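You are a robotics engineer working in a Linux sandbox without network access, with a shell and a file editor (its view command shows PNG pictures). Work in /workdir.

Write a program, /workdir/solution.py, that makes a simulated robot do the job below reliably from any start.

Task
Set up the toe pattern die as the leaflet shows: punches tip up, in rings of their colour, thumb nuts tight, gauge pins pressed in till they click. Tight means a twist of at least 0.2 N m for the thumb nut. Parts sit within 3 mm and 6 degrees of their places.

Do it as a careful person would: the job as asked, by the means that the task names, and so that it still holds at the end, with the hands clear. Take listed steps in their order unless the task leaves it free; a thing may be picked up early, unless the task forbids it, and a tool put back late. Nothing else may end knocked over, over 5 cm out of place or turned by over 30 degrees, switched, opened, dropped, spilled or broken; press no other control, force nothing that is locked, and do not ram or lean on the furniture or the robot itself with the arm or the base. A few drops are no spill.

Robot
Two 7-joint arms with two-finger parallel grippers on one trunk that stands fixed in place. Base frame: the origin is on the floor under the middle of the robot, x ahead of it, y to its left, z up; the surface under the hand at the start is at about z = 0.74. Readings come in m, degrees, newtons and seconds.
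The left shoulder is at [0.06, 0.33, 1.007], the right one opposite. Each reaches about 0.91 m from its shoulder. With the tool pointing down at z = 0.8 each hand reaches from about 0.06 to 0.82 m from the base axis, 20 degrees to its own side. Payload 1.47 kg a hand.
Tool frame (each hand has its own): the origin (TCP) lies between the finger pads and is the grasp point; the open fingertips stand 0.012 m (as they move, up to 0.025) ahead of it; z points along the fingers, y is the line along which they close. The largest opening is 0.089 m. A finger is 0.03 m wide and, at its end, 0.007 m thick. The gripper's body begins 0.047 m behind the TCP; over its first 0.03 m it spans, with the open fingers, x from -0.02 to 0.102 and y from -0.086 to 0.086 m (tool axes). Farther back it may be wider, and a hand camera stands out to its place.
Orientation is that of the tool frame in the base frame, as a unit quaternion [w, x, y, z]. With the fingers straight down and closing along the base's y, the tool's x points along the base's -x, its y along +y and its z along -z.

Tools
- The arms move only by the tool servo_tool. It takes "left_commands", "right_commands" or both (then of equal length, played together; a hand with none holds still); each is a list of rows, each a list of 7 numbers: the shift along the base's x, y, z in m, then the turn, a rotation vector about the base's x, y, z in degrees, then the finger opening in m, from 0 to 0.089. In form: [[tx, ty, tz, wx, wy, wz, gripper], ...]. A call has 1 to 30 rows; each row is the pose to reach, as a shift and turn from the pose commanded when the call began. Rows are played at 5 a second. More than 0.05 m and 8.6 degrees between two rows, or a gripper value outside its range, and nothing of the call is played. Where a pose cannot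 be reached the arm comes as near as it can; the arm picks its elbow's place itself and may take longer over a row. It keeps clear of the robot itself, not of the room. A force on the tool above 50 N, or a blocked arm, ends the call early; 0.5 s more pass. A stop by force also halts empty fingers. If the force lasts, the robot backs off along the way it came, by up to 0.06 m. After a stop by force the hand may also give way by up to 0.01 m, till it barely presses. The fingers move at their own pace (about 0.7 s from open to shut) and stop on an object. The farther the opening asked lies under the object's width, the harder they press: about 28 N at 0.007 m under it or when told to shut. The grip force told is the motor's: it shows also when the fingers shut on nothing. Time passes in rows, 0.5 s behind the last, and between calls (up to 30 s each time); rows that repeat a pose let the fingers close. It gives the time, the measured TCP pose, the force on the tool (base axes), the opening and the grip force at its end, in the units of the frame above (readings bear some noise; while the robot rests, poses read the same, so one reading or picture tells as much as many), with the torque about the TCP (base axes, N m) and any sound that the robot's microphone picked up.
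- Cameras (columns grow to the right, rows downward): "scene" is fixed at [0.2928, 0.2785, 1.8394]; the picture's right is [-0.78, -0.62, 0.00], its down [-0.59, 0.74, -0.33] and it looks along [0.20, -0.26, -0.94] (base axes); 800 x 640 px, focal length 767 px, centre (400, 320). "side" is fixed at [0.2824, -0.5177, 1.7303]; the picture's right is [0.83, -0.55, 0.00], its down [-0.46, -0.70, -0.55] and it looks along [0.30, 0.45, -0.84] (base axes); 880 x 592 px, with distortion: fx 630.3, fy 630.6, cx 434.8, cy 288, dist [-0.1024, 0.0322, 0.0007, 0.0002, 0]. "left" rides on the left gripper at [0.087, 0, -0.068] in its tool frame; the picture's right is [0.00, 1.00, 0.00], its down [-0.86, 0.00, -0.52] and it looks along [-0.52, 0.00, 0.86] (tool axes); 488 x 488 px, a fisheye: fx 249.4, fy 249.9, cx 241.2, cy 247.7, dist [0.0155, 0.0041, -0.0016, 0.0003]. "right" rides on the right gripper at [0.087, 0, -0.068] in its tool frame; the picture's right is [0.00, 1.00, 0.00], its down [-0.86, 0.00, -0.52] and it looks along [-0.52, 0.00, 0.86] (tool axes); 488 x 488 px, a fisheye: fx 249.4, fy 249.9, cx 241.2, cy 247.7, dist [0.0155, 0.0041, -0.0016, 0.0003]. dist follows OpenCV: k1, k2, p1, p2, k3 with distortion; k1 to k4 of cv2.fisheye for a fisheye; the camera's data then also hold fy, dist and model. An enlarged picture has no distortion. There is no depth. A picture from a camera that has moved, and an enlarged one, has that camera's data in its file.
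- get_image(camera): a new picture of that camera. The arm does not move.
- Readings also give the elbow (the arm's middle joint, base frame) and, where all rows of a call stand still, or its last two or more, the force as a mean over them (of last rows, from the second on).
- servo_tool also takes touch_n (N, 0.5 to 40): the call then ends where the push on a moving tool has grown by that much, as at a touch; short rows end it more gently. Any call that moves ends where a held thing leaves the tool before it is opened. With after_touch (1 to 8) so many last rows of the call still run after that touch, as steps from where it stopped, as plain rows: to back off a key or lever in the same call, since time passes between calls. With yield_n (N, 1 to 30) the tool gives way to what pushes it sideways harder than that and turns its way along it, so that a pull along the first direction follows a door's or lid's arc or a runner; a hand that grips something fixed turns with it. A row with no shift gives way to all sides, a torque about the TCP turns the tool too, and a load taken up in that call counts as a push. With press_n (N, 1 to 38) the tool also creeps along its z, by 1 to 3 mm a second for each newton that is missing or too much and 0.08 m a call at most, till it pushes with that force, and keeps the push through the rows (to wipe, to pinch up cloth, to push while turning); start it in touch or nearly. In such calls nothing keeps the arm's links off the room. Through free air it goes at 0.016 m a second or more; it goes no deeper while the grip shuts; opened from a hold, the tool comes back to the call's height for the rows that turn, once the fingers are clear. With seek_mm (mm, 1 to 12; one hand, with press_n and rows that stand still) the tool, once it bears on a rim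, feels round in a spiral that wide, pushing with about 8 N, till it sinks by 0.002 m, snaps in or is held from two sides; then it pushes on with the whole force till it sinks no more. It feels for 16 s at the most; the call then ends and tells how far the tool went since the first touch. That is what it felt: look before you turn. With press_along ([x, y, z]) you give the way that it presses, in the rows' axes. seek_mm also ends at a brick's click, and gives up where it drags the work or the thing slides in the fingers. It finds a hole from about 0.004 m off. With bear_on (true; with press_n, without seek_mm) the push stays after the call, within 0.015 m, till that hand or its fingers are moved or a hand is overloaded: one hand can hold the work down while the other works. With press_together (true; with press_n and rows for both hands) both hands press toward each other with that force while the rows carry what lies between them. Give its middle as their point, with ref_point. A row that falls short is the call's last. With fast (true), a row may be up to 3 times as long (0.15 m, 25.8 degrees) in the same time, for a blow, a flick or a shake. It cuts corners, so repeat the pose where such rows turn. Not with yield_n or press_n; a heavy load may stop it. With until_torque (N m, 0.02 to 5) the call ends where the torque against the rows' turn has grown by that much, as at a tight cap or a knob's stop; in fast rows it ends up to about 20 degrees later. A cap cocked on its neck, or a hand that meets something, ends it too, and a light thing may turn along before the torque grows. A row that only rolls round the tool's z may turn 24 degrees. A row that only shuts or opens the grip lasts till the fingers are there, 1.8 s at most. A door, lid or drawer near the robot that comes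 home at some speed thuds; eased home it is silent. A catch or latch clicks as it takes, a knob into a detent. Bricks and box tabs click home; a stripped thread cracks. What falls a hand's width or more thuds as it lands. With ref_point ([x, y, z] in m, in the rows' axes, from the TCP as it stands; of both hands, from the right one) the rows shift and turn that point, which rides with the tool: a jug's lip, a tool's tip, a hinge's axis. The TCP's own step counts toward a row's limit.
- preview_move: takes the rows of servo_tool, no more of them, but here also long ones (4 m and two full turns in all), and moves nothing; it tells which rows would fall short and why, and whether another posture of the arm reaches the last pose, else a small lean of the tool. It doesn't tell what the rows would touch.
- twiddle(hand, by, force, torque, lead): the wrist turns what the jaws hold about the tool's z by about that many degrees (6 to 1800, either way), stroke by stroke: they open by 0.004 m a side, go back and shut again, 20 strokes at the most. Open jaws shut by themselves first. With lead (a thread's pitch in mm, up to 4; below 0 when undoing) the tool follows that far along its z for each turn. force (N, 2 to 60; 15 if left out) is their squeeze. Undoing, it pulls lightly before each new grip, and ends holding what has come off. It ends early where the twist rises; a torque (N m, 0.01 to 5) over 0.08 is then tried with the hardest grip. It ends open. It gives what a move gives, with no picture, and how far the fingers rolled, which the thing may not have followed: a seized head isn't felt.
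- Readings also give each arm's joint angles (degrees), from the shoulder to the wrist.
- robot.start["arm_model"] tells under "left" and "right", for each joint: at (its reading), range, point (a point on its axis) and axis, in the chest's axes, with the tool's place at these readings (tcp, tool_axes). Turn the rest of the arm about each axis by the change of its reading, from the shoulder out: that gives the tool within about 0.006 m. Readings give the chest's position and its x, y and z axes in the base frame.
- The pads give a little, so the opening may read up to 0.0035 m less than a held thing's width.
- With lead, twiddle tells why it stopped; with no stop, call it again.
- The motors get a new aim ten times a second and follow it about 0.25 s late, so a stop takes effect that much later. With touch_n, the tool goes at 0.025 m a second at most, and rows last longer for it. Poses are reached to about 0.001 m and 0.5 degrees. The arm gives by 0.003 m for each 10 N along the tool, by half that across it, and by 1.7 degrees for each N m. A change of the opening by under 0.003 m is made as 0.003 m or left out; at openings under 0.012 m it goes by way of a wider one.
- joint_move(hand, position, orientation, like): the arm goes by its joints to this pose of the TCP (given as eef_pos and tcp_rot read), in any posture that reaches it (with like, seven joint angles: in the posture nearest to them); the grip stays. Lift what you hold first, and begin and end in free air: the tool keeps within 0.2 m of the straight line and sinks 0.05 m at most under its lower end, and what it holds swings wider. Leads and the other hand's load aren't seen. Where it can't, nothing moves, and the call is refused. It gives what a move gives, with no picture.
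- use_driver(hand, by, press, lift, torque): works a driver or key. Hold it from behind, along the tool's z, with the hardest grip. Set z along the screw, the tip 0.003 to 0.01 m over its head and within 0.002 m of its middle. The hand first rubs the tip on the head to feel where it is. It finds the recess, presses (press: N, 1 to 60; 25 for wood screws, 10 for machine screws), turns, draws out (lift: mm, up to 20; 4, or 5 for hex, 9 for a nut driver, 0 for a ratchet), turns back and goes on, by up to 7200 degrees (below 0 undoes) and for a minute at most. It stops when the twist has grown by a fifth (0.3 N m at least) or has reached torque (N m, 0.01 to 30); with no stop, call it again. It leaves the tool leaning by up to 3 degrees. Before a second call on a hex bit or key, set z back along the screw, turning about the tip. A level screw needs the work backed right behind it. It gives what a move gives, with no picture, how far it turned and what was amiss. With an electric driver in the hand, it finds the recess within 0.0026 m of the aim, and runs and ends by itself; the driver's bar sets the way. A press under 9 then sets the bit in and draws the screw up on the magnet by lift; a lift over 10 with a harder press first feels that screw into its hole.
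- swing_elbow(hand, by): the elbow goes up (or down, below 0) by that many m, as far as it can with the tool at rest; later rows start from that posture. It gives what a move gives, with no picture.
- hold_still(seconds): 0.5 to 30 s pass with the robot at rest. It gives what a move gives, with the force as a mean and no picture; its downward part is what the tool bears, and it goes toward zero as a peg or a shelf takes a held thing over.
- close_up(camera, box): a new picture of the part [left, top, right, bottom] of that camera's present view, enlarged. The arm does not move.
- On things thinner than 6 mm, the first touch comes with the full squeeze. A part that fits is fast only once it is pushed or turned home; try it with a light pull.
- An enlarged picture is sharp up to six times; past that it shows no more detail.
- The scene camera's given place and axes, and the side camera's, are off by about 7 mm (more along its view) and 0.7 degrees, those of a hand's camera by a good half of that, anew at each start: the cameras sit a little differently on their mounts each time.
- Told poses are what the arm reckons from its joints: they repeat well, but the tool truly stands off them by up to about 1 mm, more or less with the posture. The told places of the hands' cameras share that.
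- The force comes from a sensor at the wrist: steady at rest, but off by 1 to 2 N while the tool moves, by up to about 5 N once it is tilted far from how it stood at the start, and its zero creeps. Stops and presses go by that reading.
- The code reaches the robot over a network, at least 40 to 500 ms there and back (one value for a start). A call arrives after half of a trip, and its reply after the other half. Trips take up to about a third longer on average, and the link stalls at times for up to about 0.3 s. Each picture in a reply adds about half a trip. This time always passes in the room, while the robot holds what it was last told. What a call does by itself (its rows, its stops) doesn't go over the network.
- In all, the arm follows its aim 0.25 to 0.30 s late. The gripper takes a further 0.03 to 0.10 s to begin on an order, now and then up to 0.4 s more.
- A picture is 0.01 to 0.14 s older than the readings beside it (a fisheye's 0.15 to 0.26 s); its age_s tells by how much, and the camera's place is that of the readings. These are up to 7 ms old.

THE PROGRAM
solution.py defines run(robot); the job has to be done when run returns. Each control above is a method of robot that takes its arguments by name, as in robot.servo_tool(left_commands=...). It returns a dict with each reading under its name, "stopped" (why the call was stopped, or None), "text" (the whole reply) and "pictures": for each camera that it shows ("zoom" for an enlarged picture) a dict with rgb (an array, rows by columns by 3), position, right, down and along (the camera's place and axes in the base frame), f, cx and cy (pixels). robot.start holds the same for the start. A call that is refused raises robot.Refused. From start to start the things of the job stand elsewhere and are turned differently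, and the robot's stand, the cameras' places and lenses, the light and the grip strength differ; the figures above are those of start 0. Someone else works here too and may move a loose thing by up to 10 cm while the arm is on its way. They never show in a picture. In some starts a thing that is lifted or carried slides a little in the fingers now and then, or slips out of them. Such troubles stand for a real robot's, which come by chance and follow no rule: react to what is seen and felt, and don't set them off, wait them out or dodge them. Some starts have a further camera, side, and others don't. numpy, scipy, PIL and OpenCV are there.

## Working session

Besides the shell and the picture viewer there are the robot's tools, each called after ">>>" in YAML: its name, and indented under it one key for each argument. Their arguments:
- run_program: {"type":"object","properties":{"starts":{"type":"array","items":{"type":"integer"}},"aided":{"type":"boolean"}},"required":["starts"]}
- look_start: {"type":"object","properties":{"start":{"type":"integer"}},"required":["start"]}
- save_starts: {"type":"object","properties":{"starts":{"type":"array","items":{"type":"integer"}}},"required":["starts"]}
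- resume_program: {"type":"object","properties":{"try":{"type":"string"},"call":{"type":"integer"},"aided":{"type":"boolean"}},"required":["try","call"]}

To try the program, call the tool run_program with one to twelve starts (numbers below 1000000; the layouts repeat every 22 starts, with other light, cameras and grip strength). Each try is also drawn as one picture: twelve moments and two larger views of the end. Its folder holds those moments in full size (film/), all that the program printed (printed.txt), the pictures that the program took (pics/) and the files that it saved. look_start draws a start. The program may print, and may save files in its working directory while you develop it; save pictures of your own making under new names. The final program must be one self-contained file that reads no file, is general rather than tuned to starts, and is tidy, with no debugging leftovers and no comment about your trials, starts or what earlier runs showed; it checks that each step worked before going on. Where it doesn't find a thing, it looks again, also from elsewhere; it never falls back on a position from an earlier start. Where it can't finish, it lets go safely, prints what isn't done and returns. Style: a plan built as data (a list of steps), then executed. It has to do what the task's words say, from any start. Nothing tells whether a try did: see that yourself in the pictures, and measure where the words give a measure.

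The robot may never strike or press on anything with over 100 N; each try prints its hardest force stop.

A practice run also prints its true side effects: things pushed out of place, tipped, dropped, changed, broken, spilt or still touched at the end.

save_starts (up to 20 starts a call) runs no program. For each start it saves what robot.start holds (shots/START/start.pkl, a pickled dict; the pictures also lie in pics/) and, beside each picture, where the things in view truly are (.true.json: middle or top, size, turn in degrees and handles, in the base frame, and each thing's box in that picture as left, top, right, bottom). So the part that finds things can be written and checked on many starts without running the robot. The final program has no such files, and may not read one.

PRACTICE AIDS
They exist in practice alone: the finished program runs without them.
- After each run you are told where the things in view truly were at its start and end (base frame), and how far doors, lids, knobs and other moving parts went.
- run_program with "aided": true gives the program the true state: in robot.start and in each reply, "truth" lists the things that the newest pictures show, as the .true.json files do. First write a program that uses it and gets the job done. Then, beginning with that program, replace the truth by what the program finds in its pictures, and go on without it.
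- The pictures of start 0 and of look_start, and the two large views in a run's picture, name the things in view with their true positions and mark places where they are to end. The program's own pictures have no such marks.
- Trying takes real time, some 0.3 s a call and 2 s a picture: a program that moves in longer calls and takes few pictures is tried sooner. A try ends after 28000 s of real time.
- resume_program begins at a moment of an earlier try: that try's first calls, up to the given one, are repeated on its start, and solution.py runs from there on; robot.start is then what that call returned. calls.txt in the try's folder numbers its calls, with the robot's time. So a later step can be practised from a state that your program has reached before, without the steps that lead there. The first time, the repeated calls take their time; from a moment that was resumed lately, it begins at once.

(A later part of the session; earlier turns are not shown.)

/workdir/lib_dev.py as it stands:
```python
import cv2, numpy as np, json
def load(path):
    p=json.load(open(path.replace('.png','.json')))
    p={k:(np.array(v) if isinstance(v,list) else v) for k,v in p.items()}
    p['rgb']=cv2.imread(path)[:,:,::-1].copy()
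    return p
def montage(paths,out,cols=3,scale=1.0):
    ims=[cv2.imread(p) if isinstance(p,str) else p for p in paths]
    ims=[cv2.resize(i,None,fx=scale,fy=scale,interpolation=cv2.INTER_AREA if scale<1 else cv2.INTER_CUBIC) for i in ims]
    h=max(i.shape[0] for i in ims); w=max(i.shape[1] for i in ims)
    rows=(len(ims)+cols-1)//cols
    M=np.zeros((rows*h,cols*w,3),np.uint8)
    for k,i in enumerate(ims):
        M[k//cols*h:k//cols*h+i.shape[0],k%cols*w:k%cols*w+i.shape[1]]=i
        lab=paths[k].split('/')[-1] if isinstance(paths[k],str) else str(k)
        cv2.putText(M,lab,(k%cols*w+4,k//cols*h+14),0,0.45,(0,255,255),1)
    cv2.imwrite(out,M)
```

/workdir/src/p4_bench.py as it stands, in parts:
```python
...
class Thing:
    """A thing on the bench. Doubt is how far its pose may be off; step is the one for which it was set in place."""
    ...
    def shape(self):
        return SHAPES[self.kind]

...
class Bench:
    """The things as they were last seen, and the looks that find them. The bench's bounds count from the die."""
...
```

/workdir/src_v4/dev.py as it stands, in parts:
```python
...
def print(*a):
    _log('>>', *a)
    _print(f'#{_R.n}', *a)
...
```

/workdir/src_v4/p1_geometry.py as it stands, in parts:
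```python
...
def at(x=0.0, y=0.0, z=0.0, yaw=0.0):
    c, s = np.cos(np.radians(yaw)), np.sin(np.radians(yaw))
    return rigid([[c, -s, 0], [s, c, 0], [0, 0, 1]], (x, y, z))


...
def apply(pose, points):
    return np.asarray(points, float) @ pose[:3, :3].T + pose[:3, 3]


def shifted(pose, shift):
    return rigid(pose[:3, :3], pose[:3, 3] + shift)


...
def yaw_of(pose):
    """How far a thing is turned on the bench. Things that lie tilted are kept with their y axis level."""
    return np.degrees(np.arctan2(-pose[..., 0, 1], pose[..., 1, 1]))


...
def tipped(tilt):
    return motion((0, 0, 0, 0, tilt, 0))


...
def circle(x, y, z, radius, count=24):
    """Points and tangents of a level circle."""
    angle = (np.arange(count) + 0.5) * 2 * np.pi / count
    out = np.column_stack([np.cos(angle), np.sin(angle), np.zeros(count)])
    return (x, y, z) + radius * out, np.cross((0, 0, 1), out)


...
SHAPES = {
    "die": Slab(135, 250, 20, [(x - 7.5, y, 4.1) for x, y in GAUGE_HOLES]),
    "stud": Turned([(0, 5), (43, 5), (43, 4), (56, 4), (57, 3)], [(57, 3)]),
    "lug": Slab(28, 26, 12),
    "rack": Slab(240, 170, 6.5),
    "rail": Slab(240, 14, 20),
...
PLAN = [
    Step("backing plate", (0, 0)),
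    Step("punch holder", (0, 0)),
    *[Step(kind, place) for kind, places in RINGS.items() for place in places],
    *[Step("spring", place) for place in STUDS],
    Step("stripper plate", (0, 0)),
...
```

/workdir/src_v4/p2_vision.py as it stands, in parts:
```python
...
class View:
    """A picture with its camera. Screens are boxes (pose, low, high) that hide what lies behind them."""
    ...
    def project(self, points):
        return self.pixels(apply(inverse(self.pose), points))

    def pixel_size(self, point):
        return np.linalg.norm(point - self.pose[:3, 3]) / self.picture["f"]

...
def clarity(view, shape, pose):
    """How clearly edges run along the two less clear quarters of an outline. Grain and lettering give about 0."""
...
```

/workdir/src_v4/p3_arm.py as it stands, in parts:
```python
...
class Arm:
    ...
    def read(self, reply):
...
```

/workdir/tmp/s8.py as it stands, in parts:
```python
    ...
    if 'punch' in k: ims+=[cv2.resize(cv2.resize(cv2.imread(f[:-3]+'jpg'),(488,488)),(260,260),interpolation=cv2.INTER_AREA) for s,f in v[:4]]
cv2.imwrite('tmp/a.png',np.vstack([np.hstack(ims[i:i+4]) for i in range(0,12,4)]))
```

>>> run_program:
  starts: [2012,2013,2014,2015,2016,2017,2018,2019]
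  aided: true

```text
start 2012: the program ran to its end; ended at 549 s after 302 calls; force stops 0; side effects: none; picture: runs/027_start2012/film.png
truly, at the start (base frame, m): backing plate middle [0.614, 0.298, 0.762], turned -72.0 degrees; punch holder middle [0.699, 0.325, 0.769], turned -72.0 degrees; stripper plate middle [0.528, 0.271, 0.763], turned -72.0 degrees; large punch middle [0.641, -0.273, 0.765], turned -76.0 degrees; medium punch middle [0.583, -0.205, 0.765], turned -76.0 degrees; medium punch middle [0.65, -0.312, 0.765], turned -76.0 degrees; medium punch middle [0.67, -0.225, 0.765], turned -76.0 degrees; medium punch middle [0.621, -0.36, 0.765], turned -76.0 degrees; small punch middle [0.592, -0.244, 0.765], turned -76.0 degrees; small punch middle [0.602, -0.283, 0.765], turned -76.0 degrees; small punch middle [0.611, -0.322, 0.765], turned -76.0 degrees; small punch middle [0.622, -0.195, 0.765], turned -76.0 degrees; small punch middle [0.631, -0.234, 0.765], turned -76.0 degrees; small punch middle [0.659, -0.351, 0.765], turned -76.0 degrees; urethane spring middle [0.764, 0.056, 0.748], turned 47.0 degrees; urethane spring middle [0.496, -0.189, 0.748], turned 55.0 degrees
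truly, at the end (base frame, m): backing plate middle [0.668, 0.04, 0.762], turned -90.0 degrees; punch holder middle [0.667, 0.04, 0.773], turned -90.0 degrees; stripper plate middle [0.528, 0.271, 0.763], turned -72.0 degrees; large punch middle [0.677, -0.12, 0.744], turned -117.0 degrees; medium punch middle [0.66, 0.024, 0.802], turned -78.0 degrees; medium punch middle [0.65, -0.312, 0.765], turned -77.0 degrees; medium punch middle [0.67, -0.225, 0.765], turned -76.0 degrees; medium punch middle [0.447, -0.084, 0.744], turned -164.0 degrees; small punch middle [0.625, 0.031, 0.764], turned -12.0 degrees; small punch middle [0.619, -0.238, 0.778], turned -88.0 degrees; small punch middle [0.651, -0.163, 0.758], turned -85.0 degrees; small punch middle [0.66, -0.006, 0.802], turned -76.0 degrees; small punch middle [0.631, -0.234, 0.765], turned -76.0 degrees; small punch middle [0.66, -0.309, 0.762], turned 172.0 degrees; urethane spring middle [0.764, 0.056, 0.748], turned 47.0 degrees; urethane spring middle [0.496, -0.189, 0.748], turned 55.0 degrees
#111 medium [658, 24, 796] -> [660, 24, 802] 0 -78.0
#137 small  [646, 9, 835] -> [625, 31, 764] 90 -12.0
#161 small  [656, -152, 791] -> [651, -153, 760] 0 -86.0
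#185 large  [662, -100, 766] -> [657, -136, 744] 90 -135.0
#208 small  [618, -240, 799] -> [619, -238, 778] 0 -88.0
#232 small  [663, -5, 796] -> [660, -6, 802] 0 -76.0
#251 lost gauge pin
#276 medium [631, -36, 796] -> [447, -84, 744] 90 -164.0
#300 small  [663, -287, 777] -> [660, -309, 762] 90 172.0

start 2013: the program ran to its end; ended at 734 s after 350 calls; force stops 0; side effects: none; picture: runs/027_start2013/film.png
truly, at the start (base frame, m): backing plate middle [0.648, 0.322, 0.762], turned -102.0 degrees; punch holder middle [0.736, 0.303, 0.769], turned -102.0 degrees; stripper plate middle [0.56, 0.34, 0.763], turned -102.0 degrees; large punch middle [0.687, -0.299, 0.765], turned -100.0 degrees; medium punch middle [0.662, -0.213, 0.765], turned -100.0 degrees; medium punch middle [0.68, -0.339, 0.765], turned -100.0 degrees; medium punch middle [0.733, -0.267, 0.765], turned -100.0 degrees; medium punch middle [0.633, -0.371, 0.765], turned -100.0 degrees; small punch middle [0.655, -0.253, 0.765], turned -100.0 degrees; small punch middle [0.647, -0.292, 0.765], turned -100.0 degrees; small punch middle [0.64, -0.331, 0.765], turned -100.0 degrees; small punch middle [0.701, -0.221, 0.765], turned -100.0 degrees; small punch middle [0.694, -0.26, 0.765], turned -100.0 degrees; small punch middle [0.672, -0.378, 0.765], turned -100.0 degrees; urethane spring middle [0.599, 0.062, 0.748], turned 146.0 degrees; urethane spring middle [0.502, -0.207, 0.748], turned 93.0 degrees
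truly, at the end (base frame, m): backing plate middle [0.717, 0.04, 0.762], turned 90.0 degrees; punch holder middle [0.717, 0.04, 0.773], turned 90.0 degrees; stripper plate middle [0.56, 0.34, 0.763], turned -102.0 degrees; large punch middle [0.714, -0.128, 0.744], turned 13.0 degrees; medium punch middle [0.687, -0.181, 0.744], turned -95.0 degrees; medium punch middle [0.679, -0.337, 0.765], turned -101.0 degrees; medium punch middle [0.733, -0.266, 0.765], turned -101.0 degrees; medium punch middle [0.662, -0.142, 0.744], turned -93.0 degrees; small punch middle [0.665, -0.172, 0.749], turned -132.0 degrees; small punch middle [0.639, -0.26, 0.762], turned -13.0 degrees; small punch middle [0.677, -0.17, 0.76], turned -92.0 degrees; small punch middle [0.681, -0.156, 0.744], turned -51.0 degrees; small punch middle [0.726, -0.033, 0.801], turned -82.0 degrees; small punch middle [0.683, -0.312, 0.762], turned -23.0 degrees; urethane spring middle [0.599, 0.062, 0.748], turned 146.0 degrees; urethane spring middle [0.502, -0.207, 0.748], turned 93.0 degrees
#27 Setback: the right camera did not see the die well
#140 medium [687, -143, 755] -> [685, -143, 760] 0 -97.0
#163 small  [646, -241, 799] -> [639, -260, 762] 90 -13.0
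#187 small  [673, -172, 758] -> [675, -172, 760] 0 -92.0
#211 large  [714, -146, 761] -> [705, -130, 744] 90 -167.0
#236 small  [693, -291, 773] -> [683, -312, 762] 90 -23.0
#260 small  [737, -27, 814] -> [726, -33, 801] 27 -82.0
#279 lost gauge pin
#303 medium [663, -203, 773] -> [687, -183, 744] 90 -96.0
#327 small  [710, -143, 774] -> [681, -156, 744] 90 -51.0
#350 small  [661, -174, 794] -> [665, -172, 749] 74 -132.0

start 2014: the program ran to its end; ended at 623 s after 325 calls; force stops 0; side effects: none; picture: runs/027_start2014/film.png
truly, at the start (base frame, m): backing plate middle [0.571, 0.179, 0.762], turned -67.0 degrees; punch holder middle [0.653, 0.215, 0.769], turned -67.0 degrees; stripper plate middle [0.488, 0.143, 0.763], turned -67.0 degrees; large punch middle [0.539, -0.375, 0.765], turned -124.0 degrees; medium punch middle [0.55, -0.286, 0.765], turned -124.0 degrees; medium punch middle [0.517, -0.408, 0.765], turned -124.0 degrees; medium punch middle [0.595, -0.363, 0.765], turned -124.0 degrees; medium punch middle [0.462, -0.419, 0.765], turned -124.0 degrees; small punch middle [0.528, -0.319, 0.765], turned -124.0 degrees; small punch middle [0.506, -0.352, 0.765], turned -124.0 degrees; small punch middle [0.484, -0.386, 0.765], turned -124.0 degrees; small punch middle [0.583, -0.308, 0.765], turned -124.0 degrees; small punch middle [0.561, -0.341, 0.765], turned -124.0 degrees; small punch middle [0.495, -0.441, 0.765], turned -124.0 degrees; urethane spring middle [0.7, -0.312, 0.748], turned 25.0 degrees; urethane spring middle [0.81, -0.401, 0.748], turned -14.0 degrees
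truly, at the end (base frame, m): backing plate middle [0.667, -0.06, 0.762], turned -90.0 degrees; punch holder middle [0.667, -0.061, 0.773], turned -90.0 degrees; stripper plate middle [0.488, 0.143, 0.763], turned -67.0 degrees; large punch middle [0.585, -0.299, 0.762], turned -51.0 degrees; medium punch middle [0.55, -0.285, 0.765], turned -124.0 degrees; medium punch middle [0.529, -0.384, 0.762], turned 117.0 degrees; medium punch middle [0.594, -0.362, 0.765], turned -124.0 degrees; medium punch middle [0.524, -0.302, 0.778], turned -111.0 degrees; small punch middle [0.584, -0.13, 0.744], turned 64.0 degrees; small punch middle [0.591, -0.176, 0.744], turned 151.0 degrees; small punch middle [0.599, -0.254, 0.744], turned -164.0 degrees; small punch middle [0.576, -0.051, 0.744], turned 125.0 degrees; small punch middle [0.626, -0.239, 0.76], turned -127.0 degrees; small punch middle [0.543, -0.325, 0.762], turned -46.0 degrees; urethane spring middle [0.7, -0.312, 0.748], turned 25.0 degrees; urethane spring middle [0.81, -0.401, 0.748], turned -14.0 degrees
#112 medium [528, -304, 799] -> [524, -303, 778] 0 -111.0
#136 small  [581, -196, 755] -> [591, -176, 744] 90 151.0
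#160 small  [594, -234, 754] -> [599, -254, 744] 90 -164.0
#183 large  [579, -325, 792] -> [594, -310, 762] 90 129.0
#208 small  [527, -342, 779] -> [543, -326, 762] 90 -45.0
#232 small  [625, -238, 754] -> [626, -239, 760] 0 -127.0
#252 lost gauge pin
#277 medium [513, -398, 772] -> [530, -384, 762] 90 118.0
#301 small  [641, -64, 796] -> [576, -51, 744] 90 125.0
#325 small  [639, -121, 796] -> [584, -130, 744] 90 64.0

start 2015: the program ran to its end; ended at 591 s after 312 calls; force stops 0; side effects: none; picture: runs/027_start2015/film.png
truly, at the start (base frame, m): backing plate middle [0.688, 0.43, 0.762], turned -94.0 degrees; punch holder middle [0.778, 0.424, 0.769], turned -94.0 degrees; stripper plate middle [0.598, 0.437, 0.763], turned -94.0 degrees; large punch middle [0.488, -0.185, 0.765], turned -91.0 degrees; medium punch middle [0.449, -0.104, 0.765], turned -91.0 degrees; medium punch middle [0.487, -0.225, 0.765], turned -91.0 degrees; medium punch middle [0.528, -0.145, 0.765], turned -91.0 degrees; medium punch middle [0.447, -0.264, 0.765], turned -91.0 degrees; small punch middle [0.448, -0.144, 0.765], turned -91.0 degrees; small punch middle [0.448, -0.184, 0.765], turned -91.0 degrees; small punch middle [0.447, -0.224, 0.765], turned -91.0 degrees; small punch middle [0.489, -0.105, 0.765], turned -91.0 degrees; small punch middle [0.488, -0.145, 0.765], turned -91.0 degrees; small punch middle [0.487, -0.265, 0.765], turned -91.0 degrees; urethane spring middle [0.534, 0.079, 0.748], turned 7.0 degrees; urethane spring middle [0.751, -0.236, 0.748], turned -13.0 degrees
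truly, at the end (base frame, m): backing plate middle [0.617, 0.09, 0.762], turned 90.0 degrees; punch holder middle [0.617, 0.09, 0.773], turned 90.0 degrees; stripper plate middle [0.598, 0.437, 0.763], turned -94.0 degrees; large punch middle [0.51, 0.021, 0.744], turned -94.0 degrees; medium punch middle [0.634, 0.096, 0.797], turned -125.0 degrees; medium punch middle [0.487, -0.225, 0.765], turned -91.0 degrees; medium punch middle [0.528, -0.146, 0.765], turned -91.0 degrees; medium punch middle [0.54, -0.025, 0.753], turned -84.0 degrees; small punch middle [0.527, 0.051, 0.744], turned -89.0 degrees; small punch middle [0.579, 0.05, 0.764], turned -169.0 degrees; small punch middle [0.599, -0.099, 0.744], turned 174.0 degrees; small punch middle [0.569, 0.077, 0.78], turned -93.0 degrees; small punch middle [0.488, -0.145, 0.765], turned -91.0 degrees; small punch middle [0.529, -0.229, 0.762], turned -75.0 degrees; urethane spring middle [0.534, 0.079, 0.748], turned 7.0 degrees; urethane spring middle [0.751, -0.236, 0.748], turned -13.0 degrees
#111 medium [636, 88, 796] -> [634, 96, 797] 21 -125.0
#135 small  [571, 75, 774] -> [569, 77, 780] 0 -93.0
#159 small  [534, -91, 823] -> [599, -99, 744] 90 174.0
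#185 large  [574, 19, 774] -> [510, 21, 744] 90 -94.0
#213 small  [585, 28, 797] -> [579, 50, 764] 90 -169.0
#237 lost gauge pin
#262 medium [530, -33, 755] -> [540, -25, 753] 61 -84.0
#290 small  [551, 50, 795] -> [527, 51, 744] 90 -89.0
#301 setback the small punch slipped out of the fingers
#312 small  [508, -230, 778] -> [529, -229, 762] 90 -75.0

start 2016: the program ran to its end; ended at 594 s after 330 calls; force stops 0; side effects: none; picture: runs/027_start2016/film.png
truly, at the start (base frame, m): backing plate middle [0.527, 0.37, 0.762], turned -121.0 degrees; punch holder middle [0.604, 0.324, 0.769], turned -121.0 degrees; stripper plate middle [0.449, 0.416, 0.763], turned -121.0 degrees; large punch middle [0.492, -0.271, 0.765], turned -90.0 degrees; medium punch middle [0.452, -0.192, 0.765], turned -90.0 degrees; medium punch middle [0.493, -0.311, 0.765], turned -90.0 degrees; medium punch middle [0.532, -0.231, 0.765], turned -90.0 degrees; medium punch middle [0.453, -0.352, 0.765], turned -90.0 degrees; small punch middle [0.452, -0.232, 0.765], turned -90.0 degrees; small punch middle [0.452, -0.272, 0.765], turned -90.0 degrees; small punch middle [0.453, -0.312, 0.765], turned -90.0 degrees; small punch middle [0.492, -0.191, 0.765], turned -90.0 degrees; small punch middle [0.492, -0.231, 0.765], turned -90.0 degrees; small punch middle [0.493, -0.351, 0.765], turned -90.0 degrees; urethane spring middle [0.484, 0.047, 0.748], turned -148.0 degrees; urethane spring middle [0.406, -0.092, 0.748], turned -158.0 degrees
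truly, at the end (base frame, m): backing plate middle [0.617, 0.04, 0.762], turned 90.0 degrees; punch holder middle [0.617, 0.04, 0.773], turned 90.0 degrees; stripper plate middle [0.449, 0.416, 0.763], turned -121.0 degrees; large punch middle [0.563, -0.091, 0.76], turned -91.0 degrees; medium punch middle [0.477, -0.148, 0.744], turned 26.0 degrees; medium punch middle [0.492, -0.311, 0.765], turned -90.0 degrees; medium punch middle [0.532, -0.232, 0.765], turned -89.0 degrees; medium punch middle [0.589, -0.069, 0.78], turned -93.0 degrees; small punch middle [0.55, -0.105, 0.744], turned -69.0 degrees; small punch middle [0.518, -0.146, 0.744], turned -164.0 degrees; small punch middle [0.543, -0.084, 0.744], turned -30.0 degrees; small punch middle [0.501, -0.149, 0.744], turned -180.0 degrees; small punch middle [0.54, -0.05, 0.744], turned 49.0 degrees; small punch middle [0.598, -0.118, 0.76], turned -75.0 degrees; urethane spring middle [0.484, 0.047, 0.748], turned -148.0 degrees; urethane spring middle [0.406, -0.092, 0.748], turned -158.0 degrees
#116 medium [586, -69, 795] -> [589, -69, 780] 0 -93.0
#141 small  [555, -70, 774] -> [550, -70, 760] 0 -88.0
#165 small  [528, -113, 772] -> [550, -105, 744] 90 -69.0
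#190 large  [567, -91, 778] -> [563, -91, 760] 0 -91.0
#214 small  [512, -125, 758] -> [518, -146, 744] 90 -164.0
#239 small  [595, -117, 766] -> [598, -118, 760] 0 -75.0
#258 lost gauge pin
#281 medium [478, -180, 797] -> [477, -148, 744] 90 26.0
#306 small  [574, -47, 774] -> [540, -50, 744] 90 49.0
#330 small  [500, -173, 773] -> [501, -149, 744] 90 -180.0

start 2017: the program ran to its end; ended at 642 s after 328 calls; force stops 0; side effects: none; picture: runs/027_start2017/film.png
truly, at the start (base frame, m): backing plate middle [0.646, 0.291, 0.762], turned -82.0 degrees; punch holder middle [0.735, 0.303, 0.769], turned -82.0 degrees; stripper plate middle [0.557, 0.279, 0.763], turned -82.0 degrees; large punch middle [0.582, -0.321, 0.765], turned -77.0 degrees; medium punch middle [0.525, -0.252, 0.765], turned -77.0 degrees; medium punch middle [0.592, -0.36, 0.765], turned -77.0 degrees; medium punch middle [0.612, -0.272, 0.765], turned -77.0 degrees; medium punch middle [0.562, -0.408, 0.765], turned -77.0 degrees; small punch middle [0.534, -0.291, 0.765], turned -77.0 degrees; small punch middle [0.544, -0.33, 0.765], turned -77.0 degrees; small punch middle [0.553, -0.369, 0.765], turned -77.0 degrees; small punch middle [0.564, -0.243, 0.765], turned -77.0 degrees; small punch middle [0.573, -0.282, 0.765], turned -77.0 degrees; small punch middle [0.601, -0.398, 0.765], turned -77.0 degrees; urethane spring middle [0.927, -0.383, 0.748], turned 128.0 degrees; urethane spring middle [0.756, -0.124, 0.748], turned -179.0 degrees
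truly, at the end (base frame, m): backing plate middle [0.667, -0.01, 0.762], turned -90.0 degrees; punch holder middle [0.666, -0.01, 0.773], turned -90.0 degrees; stripper plate middle [0.557, 0.279, 0.763], turned -82.0 degrees; large punch middle [0.671, -0.058, 0.786], turned -24.0 degrees; medium punch middle [0.6, -0.129, 0.744], turned 37.0 degrees; medium punch middle [0.655, -0.09, 0.786], turned -50.0 degrees; medium punch middle [0.612, -0.272, 0.765], turned -77.0 degrees; medium punch middle [0.562, -0.408, 0.765], turned -77.0 degrees; small punch middle [0.616, -0.099, 0.78], turned -86.0 degrees; small punch middle [0.618, -0.114, 0.764], turned -64.0 degrees; small punch middle [0.571, -0.306, 0.778], turned -85.0 degrees; small punch middle [0.615, -0.059, 0.764], turned -106.0 degrees; small punch middle [0.621, -0.085, 0.78], turned -69.0 degrees; small punch middle [0.616, -0.227, 0.762], turned -164.0 degrees; urethane spring middle [0.927, -0.383, 0.748], turned 128.0 degrees; urethane spring middle [0.756, -0.124, 0.748], turned -179.0 degrees
#112 medium [612, -137, 774] -> [600, -129, 744] 90 37.0
#137 small  [607, -123, 774] -> [618, -114, 764] 90 -64.0
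#161 small  [570, -305, 779] -> [571, -306, 778] 0 -85.0
#185 large  [658, -89, 831] -> [669, -58, 786] 90 -24.0
#210 small  [613, -99, 782] -> [616, -99, 780] 0 -86.0
#234 small  [657, -83, 831] -> [615, -59, 764] 90 -106.0
#254 lost gauge pin
#279 medium [641, -106, 807] -> [655, -90, 786] 90 -50.0
#303 small  [622, -249, 773] -> [617, -227, 762] 90 -164.0
#328 small  [621, -83, 808] -> [621, -85, 780] 0 -69.0

start 2018: the program ran to its end; ended at 674 s after 329 calls; force stops 0; side effects: none; picture: runs/027_start2018/film.png
truly, at the start (base frame, m): backing plate middle [0.669, 0.2, 0.762], turned -78.0 degrees; punch holder middle [0.757, 0.219, 0.769], turned -78.0 degrees; stripper plate middle [0.581, 0.181, 0.763], turned -78.0 degrees; large punch middle [0.53, -0.419, 0.765], turned -109.0 degrees; medium punch middle [0.517, -0.33, 0.765], turned -109.0 degrees; medium punch middle [0.517, -0.456, 0.765], turned -109.0 degrees; medium punch middle [0.58, -0.393, 0.765], turned -109.0 degrees; medium punch middle [0.466, -0.482, 0.765], turned -109.0 degrees; small punch middle [0.504, -0.368, 0.765], turned -109.0 degrees; small punch middle [0.492, -0.406, 0.765], turned -109.0 degrees; small punch middle [0.479, -0.444, 0.765], turned -109.0 degrees; small punch middle [0.555, -0.343, 0.765], turned -109.0 degrees; small punch middle [0.542, -0.381, 0.765], turned -109.0 degrees; small punch middle [0.504, -0.494, 0.765], turned -109.0 degrees; urethane spring middle [0.779, -0.117, 0.748], turned -31.0 degrees; urethane spring middle [0.717, -0.611, 0.748], turned 141.0 degrees
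truly, at the end (base frame, m): backing plate middle [0.667, -0.11, 0.762], turned -90.0 degrees; punch holder middle [0.667, -0.11, 0.773], turned -90.0 degrees; stripper plate middle [0.581, 0.181, 0.763], turned -78.0 degrees; large punch middle [0.588, -0.216, 0.744], turned -171.0 degrees; medium punch middle [0.572, -0.183, 0.744], turned -176.0 degrees; medium punch middle [0.517, -0.456, 0.765], turned -109.0 degrees; medium punch middle [0.58, -0.393, 0.765], turned -109.0 degrees; medium punch middle [0.661, -0.151, 0.802], turned -109.0 degrees; small punch middle [0.53, -0.28, 0.744], turned -67.0 degrees; small punch middle [0.677, -0.086, 0.786], turned -23.0 degrees; small punch middle [0.545, -0.331, 0.762], turned -105.0 degrees; small punch middle [0.578, -0.233, 0.744], turned -133.0 degrees; small punch middle [0.623, -0.202, 0.764], turned -20.0 degrees; small punch middle [0.608, -0.332, 0.744], turned -120.0 degrees; urethane spring middle [0.779, -0.117, 0.748], turned -31.0 degrees; urethane spring middle [0.717, -0.611, 0.748], turned 141.0 degrees
#114 medium [658, -149, 797] -> [661, -151, 802] 0 -109.0
#138 small  [550, -272, 754] -> [530, -280, 744] 90 -67.0
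#161 small  [569, -339, 799] -> [546, -331, 762] 90 -105.0
#186 large  [593, -240, 774] -> [588, -216, 744] 90 -171.0
#210 small  [668, -105, 796] -> [677, -86, 786] 90 -23.0
#235 small  [590, -320, 771] -> [608, -332, 744] 90 -120.0
#256 lost gauge pin
#281 medium [573, -208, 761] -> [572, -183, 744] 90 -176.0
#305 small  [636, -179, 796] -> [623, -202, 764] 90 -20.0
#329 small  [597, -247, 761] -> [578, -233, 744] 90 -133.0

start 2019: the program ran to its end; ended at 598 s after 320 calls; force stops 0; side effects: none; picture: runs/027_start2019/film.png
truly, at the start (base frame, m): backing plate middle [0.639, 0.312, 0.762], turned -86.0 degrees; punch holder middle [0.729, 0.318, 0.769], turned -86.0 degrees; stripper plate middle [0.55, 0.306, 0.763], turned -86.0 degrees; large punch middle [0.708, -0.317, 0.765], turned -80.0 degrees; medium punch middle [0.655, -0.245, 0.765], turned -80.0 degrees; medium punch middle [0.715, -0.356, 0.765], turned -80.0 degrees; medium punch middle [0.741, -0.271, 0.765], turned -80.0 degrees; medium punch middle [0.682, -0.402, 0.765], turned -80.0 degrees; small punch middle [0.662, -0.284, 0.765], turned -80.0 degrees; small punch middle [0.669, -0.323, 0.765], turned -80.0 degrees; small punch middle [0.675, -0.363, 0.765], turned -80.0 degrees; small punch middle [0.695, -0.238, 0.765], turned -80.0 degrees; small punch middle [0.701, -0.277, 0.765], turned -80.0 degrees; small punch middle [0.721, -0.396, 0.765], turned -80.0 degrees; urethane spring middle [0.815, 0.018, 0.748], turned -14.0 degrees; urethane spring middle [0.826, -0.315, 0.748], turned 56.0 degrees
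truly, at the end (base frame, m): backing plate middle [0.717, -0.011, 0.762], turned -90.0 degrees; punch holder middle [0.717, -0.01, 0.773], turned -90.0 degrees; stripper plate middle [0.55, 0.306, 0.763], turned -86.0 degrees; large punch middle [0.676, -0.171, 0.744], turned 100.0 degrees; medium punch middle [0.683, -0.119, 0.78], turned -63.0 degrees; medium punch middle [0.713, -0.352, 0.765], turned -81.0 degrees; medium punch middle [0.74, -0.266, 0.765], turned -81.0 degrees; medium punch middle [0.697, -0.295, 0.762], turned -88.0 degrees; small punch middle [0.661, -0.279, 0.765], turned -78.0 degrees; small punch middle [0.697, -0.099, 0.802], turned -84.0 degrees; small punch middle [0.614, 0.044, 0.744], turned -7.0 degrees; small punch middle [0.696, -0.192, 0.744], turned 6.0 degrees; small punch middle [0.737, -0.142, 0.748], turned 144.0 degrees; small punch middle [0.733, -0.2, 0.744], turned -89.0 degrees; urethane spring middle [0.815, 0.018, 0.748], turned -14.0 degrees; urethane spring middle [0.826, -0.315, 0.748], turned 56.0 degrees
#109 medium [688, -116, 796] -> [683, -119, 780] 0 -63.0
#134 small  [704, 23, 796] -> [614, 44, 744] 90 -7.0
#144 setback the small punch slipped out of the fingers
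#155 small  [661, -280, 767] -> [661, -281, 765] 0 -78.0
#179 large  [701, -151, 766] -> [675, -154, 744] 90 -84.0
#203 small  [699, -99, 828] -> [697, -99, 802] 0 -84.0
#227 small  [696, -160, 765] -> [694, -162, 760] 0 -78.0
#246 lost gauge pin
#271 medium [672, -296, 774] -> [697, -296, 762] 90 -88.0
#296 small  [713, -202, 773] -> [696, -193, 744] 90 6.0
#320 small  [703, -124, 781] -> [737, -142, 748] 107 144.0
```

```bash
cd /workdir; cat > tmp/ds.py <<'E'
import sys,pickle,glob; sys.path.insert(0,'.')
from lib_dev import *
exec(''.join(open(f).read() for f in sorted(glob.glob('src/p[1-9]*.py'))))
def unpack(vs):
    out=[]
    for v in vs:
        p=dict(v['pic']); p['rgb']=cv2.imdecode(p['rgb'],1); out.append(View(p,v['corr'],v['screens']))
    return out
def loadds(f):
    d=pickle.load(open(f,'rb')); d['views']=unpack(d['views']); d['near']=unpack(d['near']); b=Bench()
    for k,pose,doubt,placed in d['things']:
        t=Thing(k,pose,doubt); t.step=PLAN[0] if placed else None; b.things.append(t)
    d['bench']=b; d['f']=f; t=d['t2']; d['c']=np.array(t['centre'])*1e3; d['tag']=f[-17:-13]+'/'+f[-8:-4]
    d['pose']=at(*d['c'],t['yaw'])@tipped(t['tilt'])@at(z=-SHAPES[d['kind']].height/2)
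    return d
FILES=sorted(glob.glob('runs/027_start*/look*.pkl'))
def crop(v,p,r=45,size=200,pose=None,shape=None):
    c=v.project(np.array([p]))[0]; s=r/v.pixel_size(p)
    M=np.array([[size/2/s,0,size/2-c[0]*size/2/s],[0,size/2/s,size/2-c[1]*size/2/s]])
    im=cv2.warpAffine(np.ascontiguousarray(v.picture['rgb'][...,::-1]),M,(size,size),flags=cv2.INTER_AREA)
    if pose is not None:
        u=v.project(apply(pose,[(0,0,-8),(0,0,shape.height+8)]))@M[:,:2].T+M[:,2]
        for q,col in zip(u,((255,0,0),(0,0,255))): cv2.circle(im,tuple(int(x) for x in q),2,col,-1)
    return im
E
python3 - <<'E'
exec(open('tmp/ds.py').read())
ims=[];tags=[]
for f in FILES:
    d=loadds(f)
    if d['kind']=='small punch' and d['t2']['tilt']>5:
        im=np.hstack([crop(v,d['c'],32,130,d['pose'],SHAPES[d['kind']]) for v in d['near']]); cv2.putText(im,d['tag']+f" {d['t2']['tilt']}",(60,12),0,0.4,(0,255,255),1); ims.append(im)
print(len(ims)); montage(ims,'tmp/a.png',6,1)
E
```

```text
32
```

View /workdir/tmp/a.png

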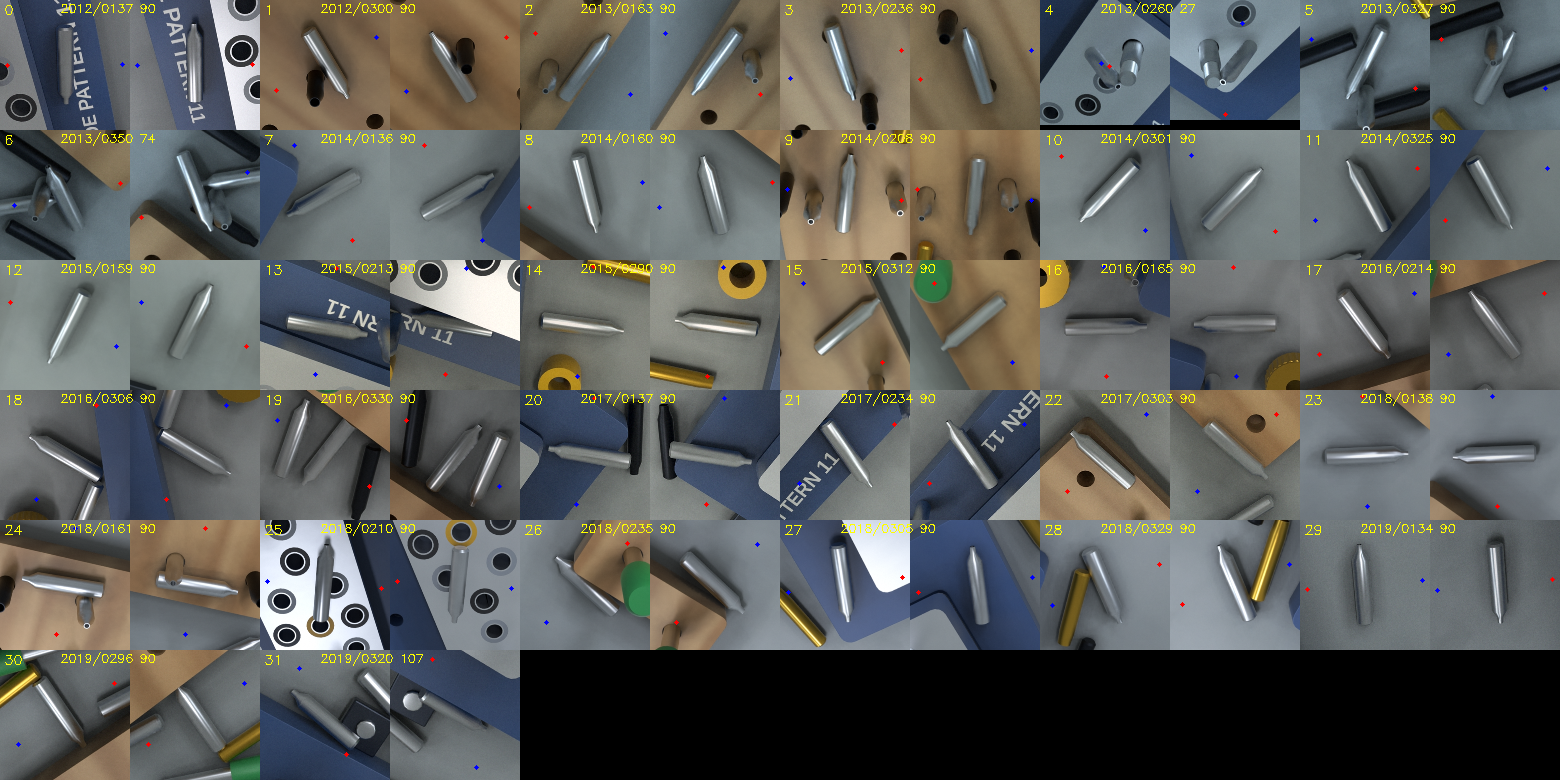

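```bash
cd /workdir; export OMP_NUM_THREADS=1; cat > tmp/label.py <<'E'
exec(open('tmp/ds.py').read())
L={}; ims=[]
for f in FILES:
    d=loadds(f); t=d['t2']; sh=SHAPES[d['kind']]
    if t['tilt']<3: L[f]=at(*d['c'])@at(z=-20); continue
    cands=[at(*d['c'],t['yaw']+k)@tipped(t['tilt'])@at(z=-20) for k in (90,-90)] if t['tilt']==90 else [at(*d['c'],y)@tipped(t['tilt'])@at(z=-20) for y in range(0,360,3)]
    sc=[max(np.mean([clarity(v,sh,shifted(p,(dx,dy,0))) for v in d['near']]) for dx in ((-.7,0,.7) if len(cands)==2 else [0]) for dy in ((-.7,0,.7) if len(cands)==2 else [0])) for p in cands]
    L[f]=cands[int(np.argmax(sc))]
    im=np.hstack([crop(v,d['c'],32,130,L[f],sh) for v in d['near']]); cv2.putText(im,d['tag']+f" {t['tilt']}",(60,12),0,0.4,(0,255,255),1); ims.append(im); print(len(ims)-1,d['tag'],end='; ')
pickle.dump(L,open('tmp/labels.pkl','wb')); montage(ims,'tmp/a.png',6,1)
E
python3 tmp/label.py
```

```text
0 2012/0137; 1 2012/0185; 2 2012/0276; 3 2012/0300; 4 2013/0163; 5 2013/0211; 6 2013/0236; 7 2013/0260; 8 2013/0303; 9 2013/0327; 10 2013/0350; 11 2014/0136; 12 2014/0160; 13 2014/0183; 14 2014/0208; 15 2014/0277; 16 2014/0301; 17 2014/0325; 18 2015/0111; 19 2015/0159; 20 2015/0185; 21 2015/0213; 22 2015/0262; 23 2015/0290; 24 2015/0312; 25 2016/0165; 26 2016/0214; 27 2016/0281; 28 2016/0306; 29 2016/0330; 30 2017/0112; 31 2017/0137; 32 2017/0185; 33 2017/0234; 34 2017/0279; 35 2017/0303; 36 2018/0138; 37 2018/0161; 38 2018/0186; 39 2018/0210; 40 2018/0235; 41 2018/0281; 42 2018/0305; 43 2018/0329; 44 2019/0134; 45 2019/0179; 46 2019/0271; 47 2019/0296; 48 2019/0320; 
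```

View /workdir/tmp/a.png

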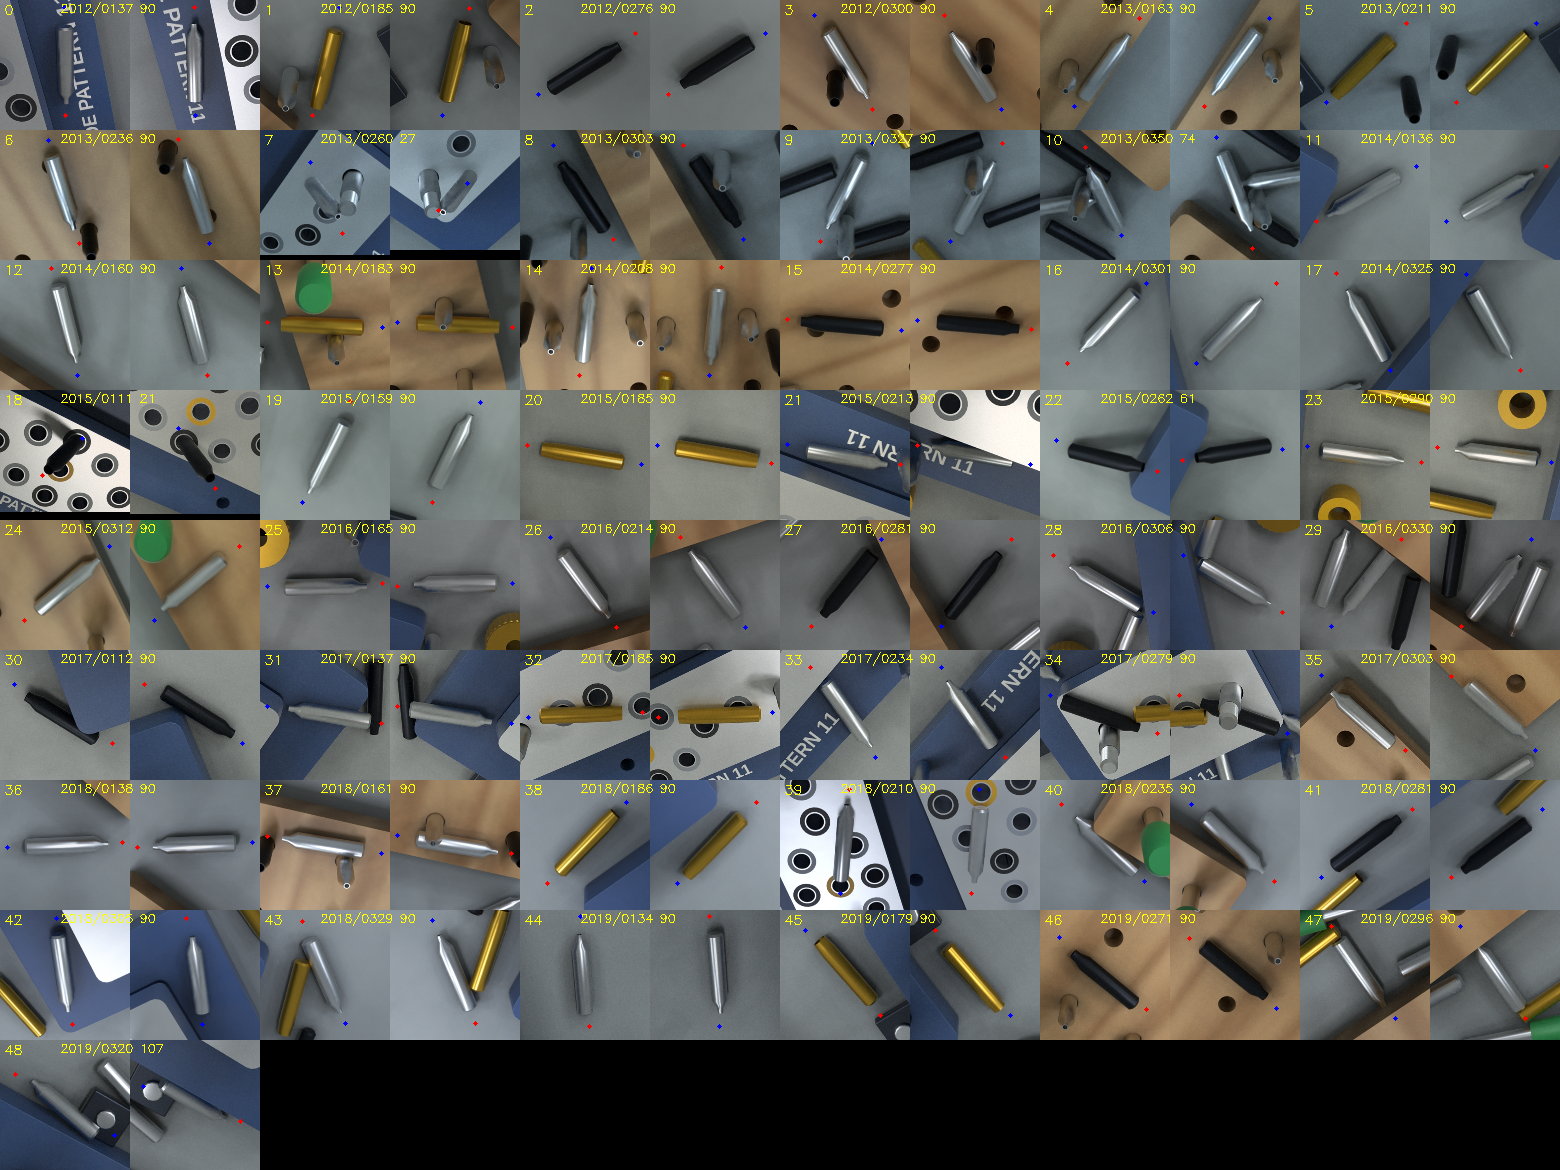

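```bash
cd /workdir; export OMP_NUM_THREADS=1; cat >> tmp/ds.py <<'E'
def loadfit(f):
    d=pickle.load(open(f,'rb')); p=dict(d['pic']); p['rgb']=cv2.imdecode(p['rgb'],1)
    return View(p,d['corr'],d['screens']),d
E
python3 - <<'E'
exec(open('tmp/ds.py').read())
import re
L=pickle.load(open('tmp/labels.pkl','rb')); k=0
for f in FILES:
    if pickle.load(open(f,'rb'))['t2']['tilt']<3: continue
    if k in (8,12,14,19,24,29,30,31,33,35,43,44,46,47): L[f]=at(*apply(L[f],(0,0,20)),yaw_of(L[f])+180)@tipped(90)@at(z=-20)
    k+=1
pickle.dump(L,open('tmp/labels2.pkl','wb'))
ims=[]
for kind in ('large','medium','small'):
    for s in range(2002,2012):
        for f in sorted(glob.glob(f'runs/026_start{s}/f0*_{kind}_punch.pkl')):
            if int(f.split('/f')[1][:4])<60: continue
            v,d=loadfit(f)
            if d['out'][1]>0.7 and d['searches'][0][0]==3.5:
                ims.append(crop(v,apply(d['out'][0],(0,0,40)),7,120)); break
v,d=loadfit(glob.glob('runs/026_start2011/f0367_325*.pkl')[0]); ims.append(crop(v,apply(d['out'][0],(0,0,40)),7,120))
v,d=loadfit(glob.glob('runs/026_start2006/f0413*.pkl')[0]); ims.append(crop(v,apply(d['guess'],(0,0,40)),7,120))
v,d=loadfit(glob.glob('runs/026_start2006/f0200*.pkl')[0]); ims.append(crop(v,apply(d['out'][0],(0,0,40)),7,120))
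montage(ims,'tmp/a.png',10,1)
E
```

```text
(no output)
```

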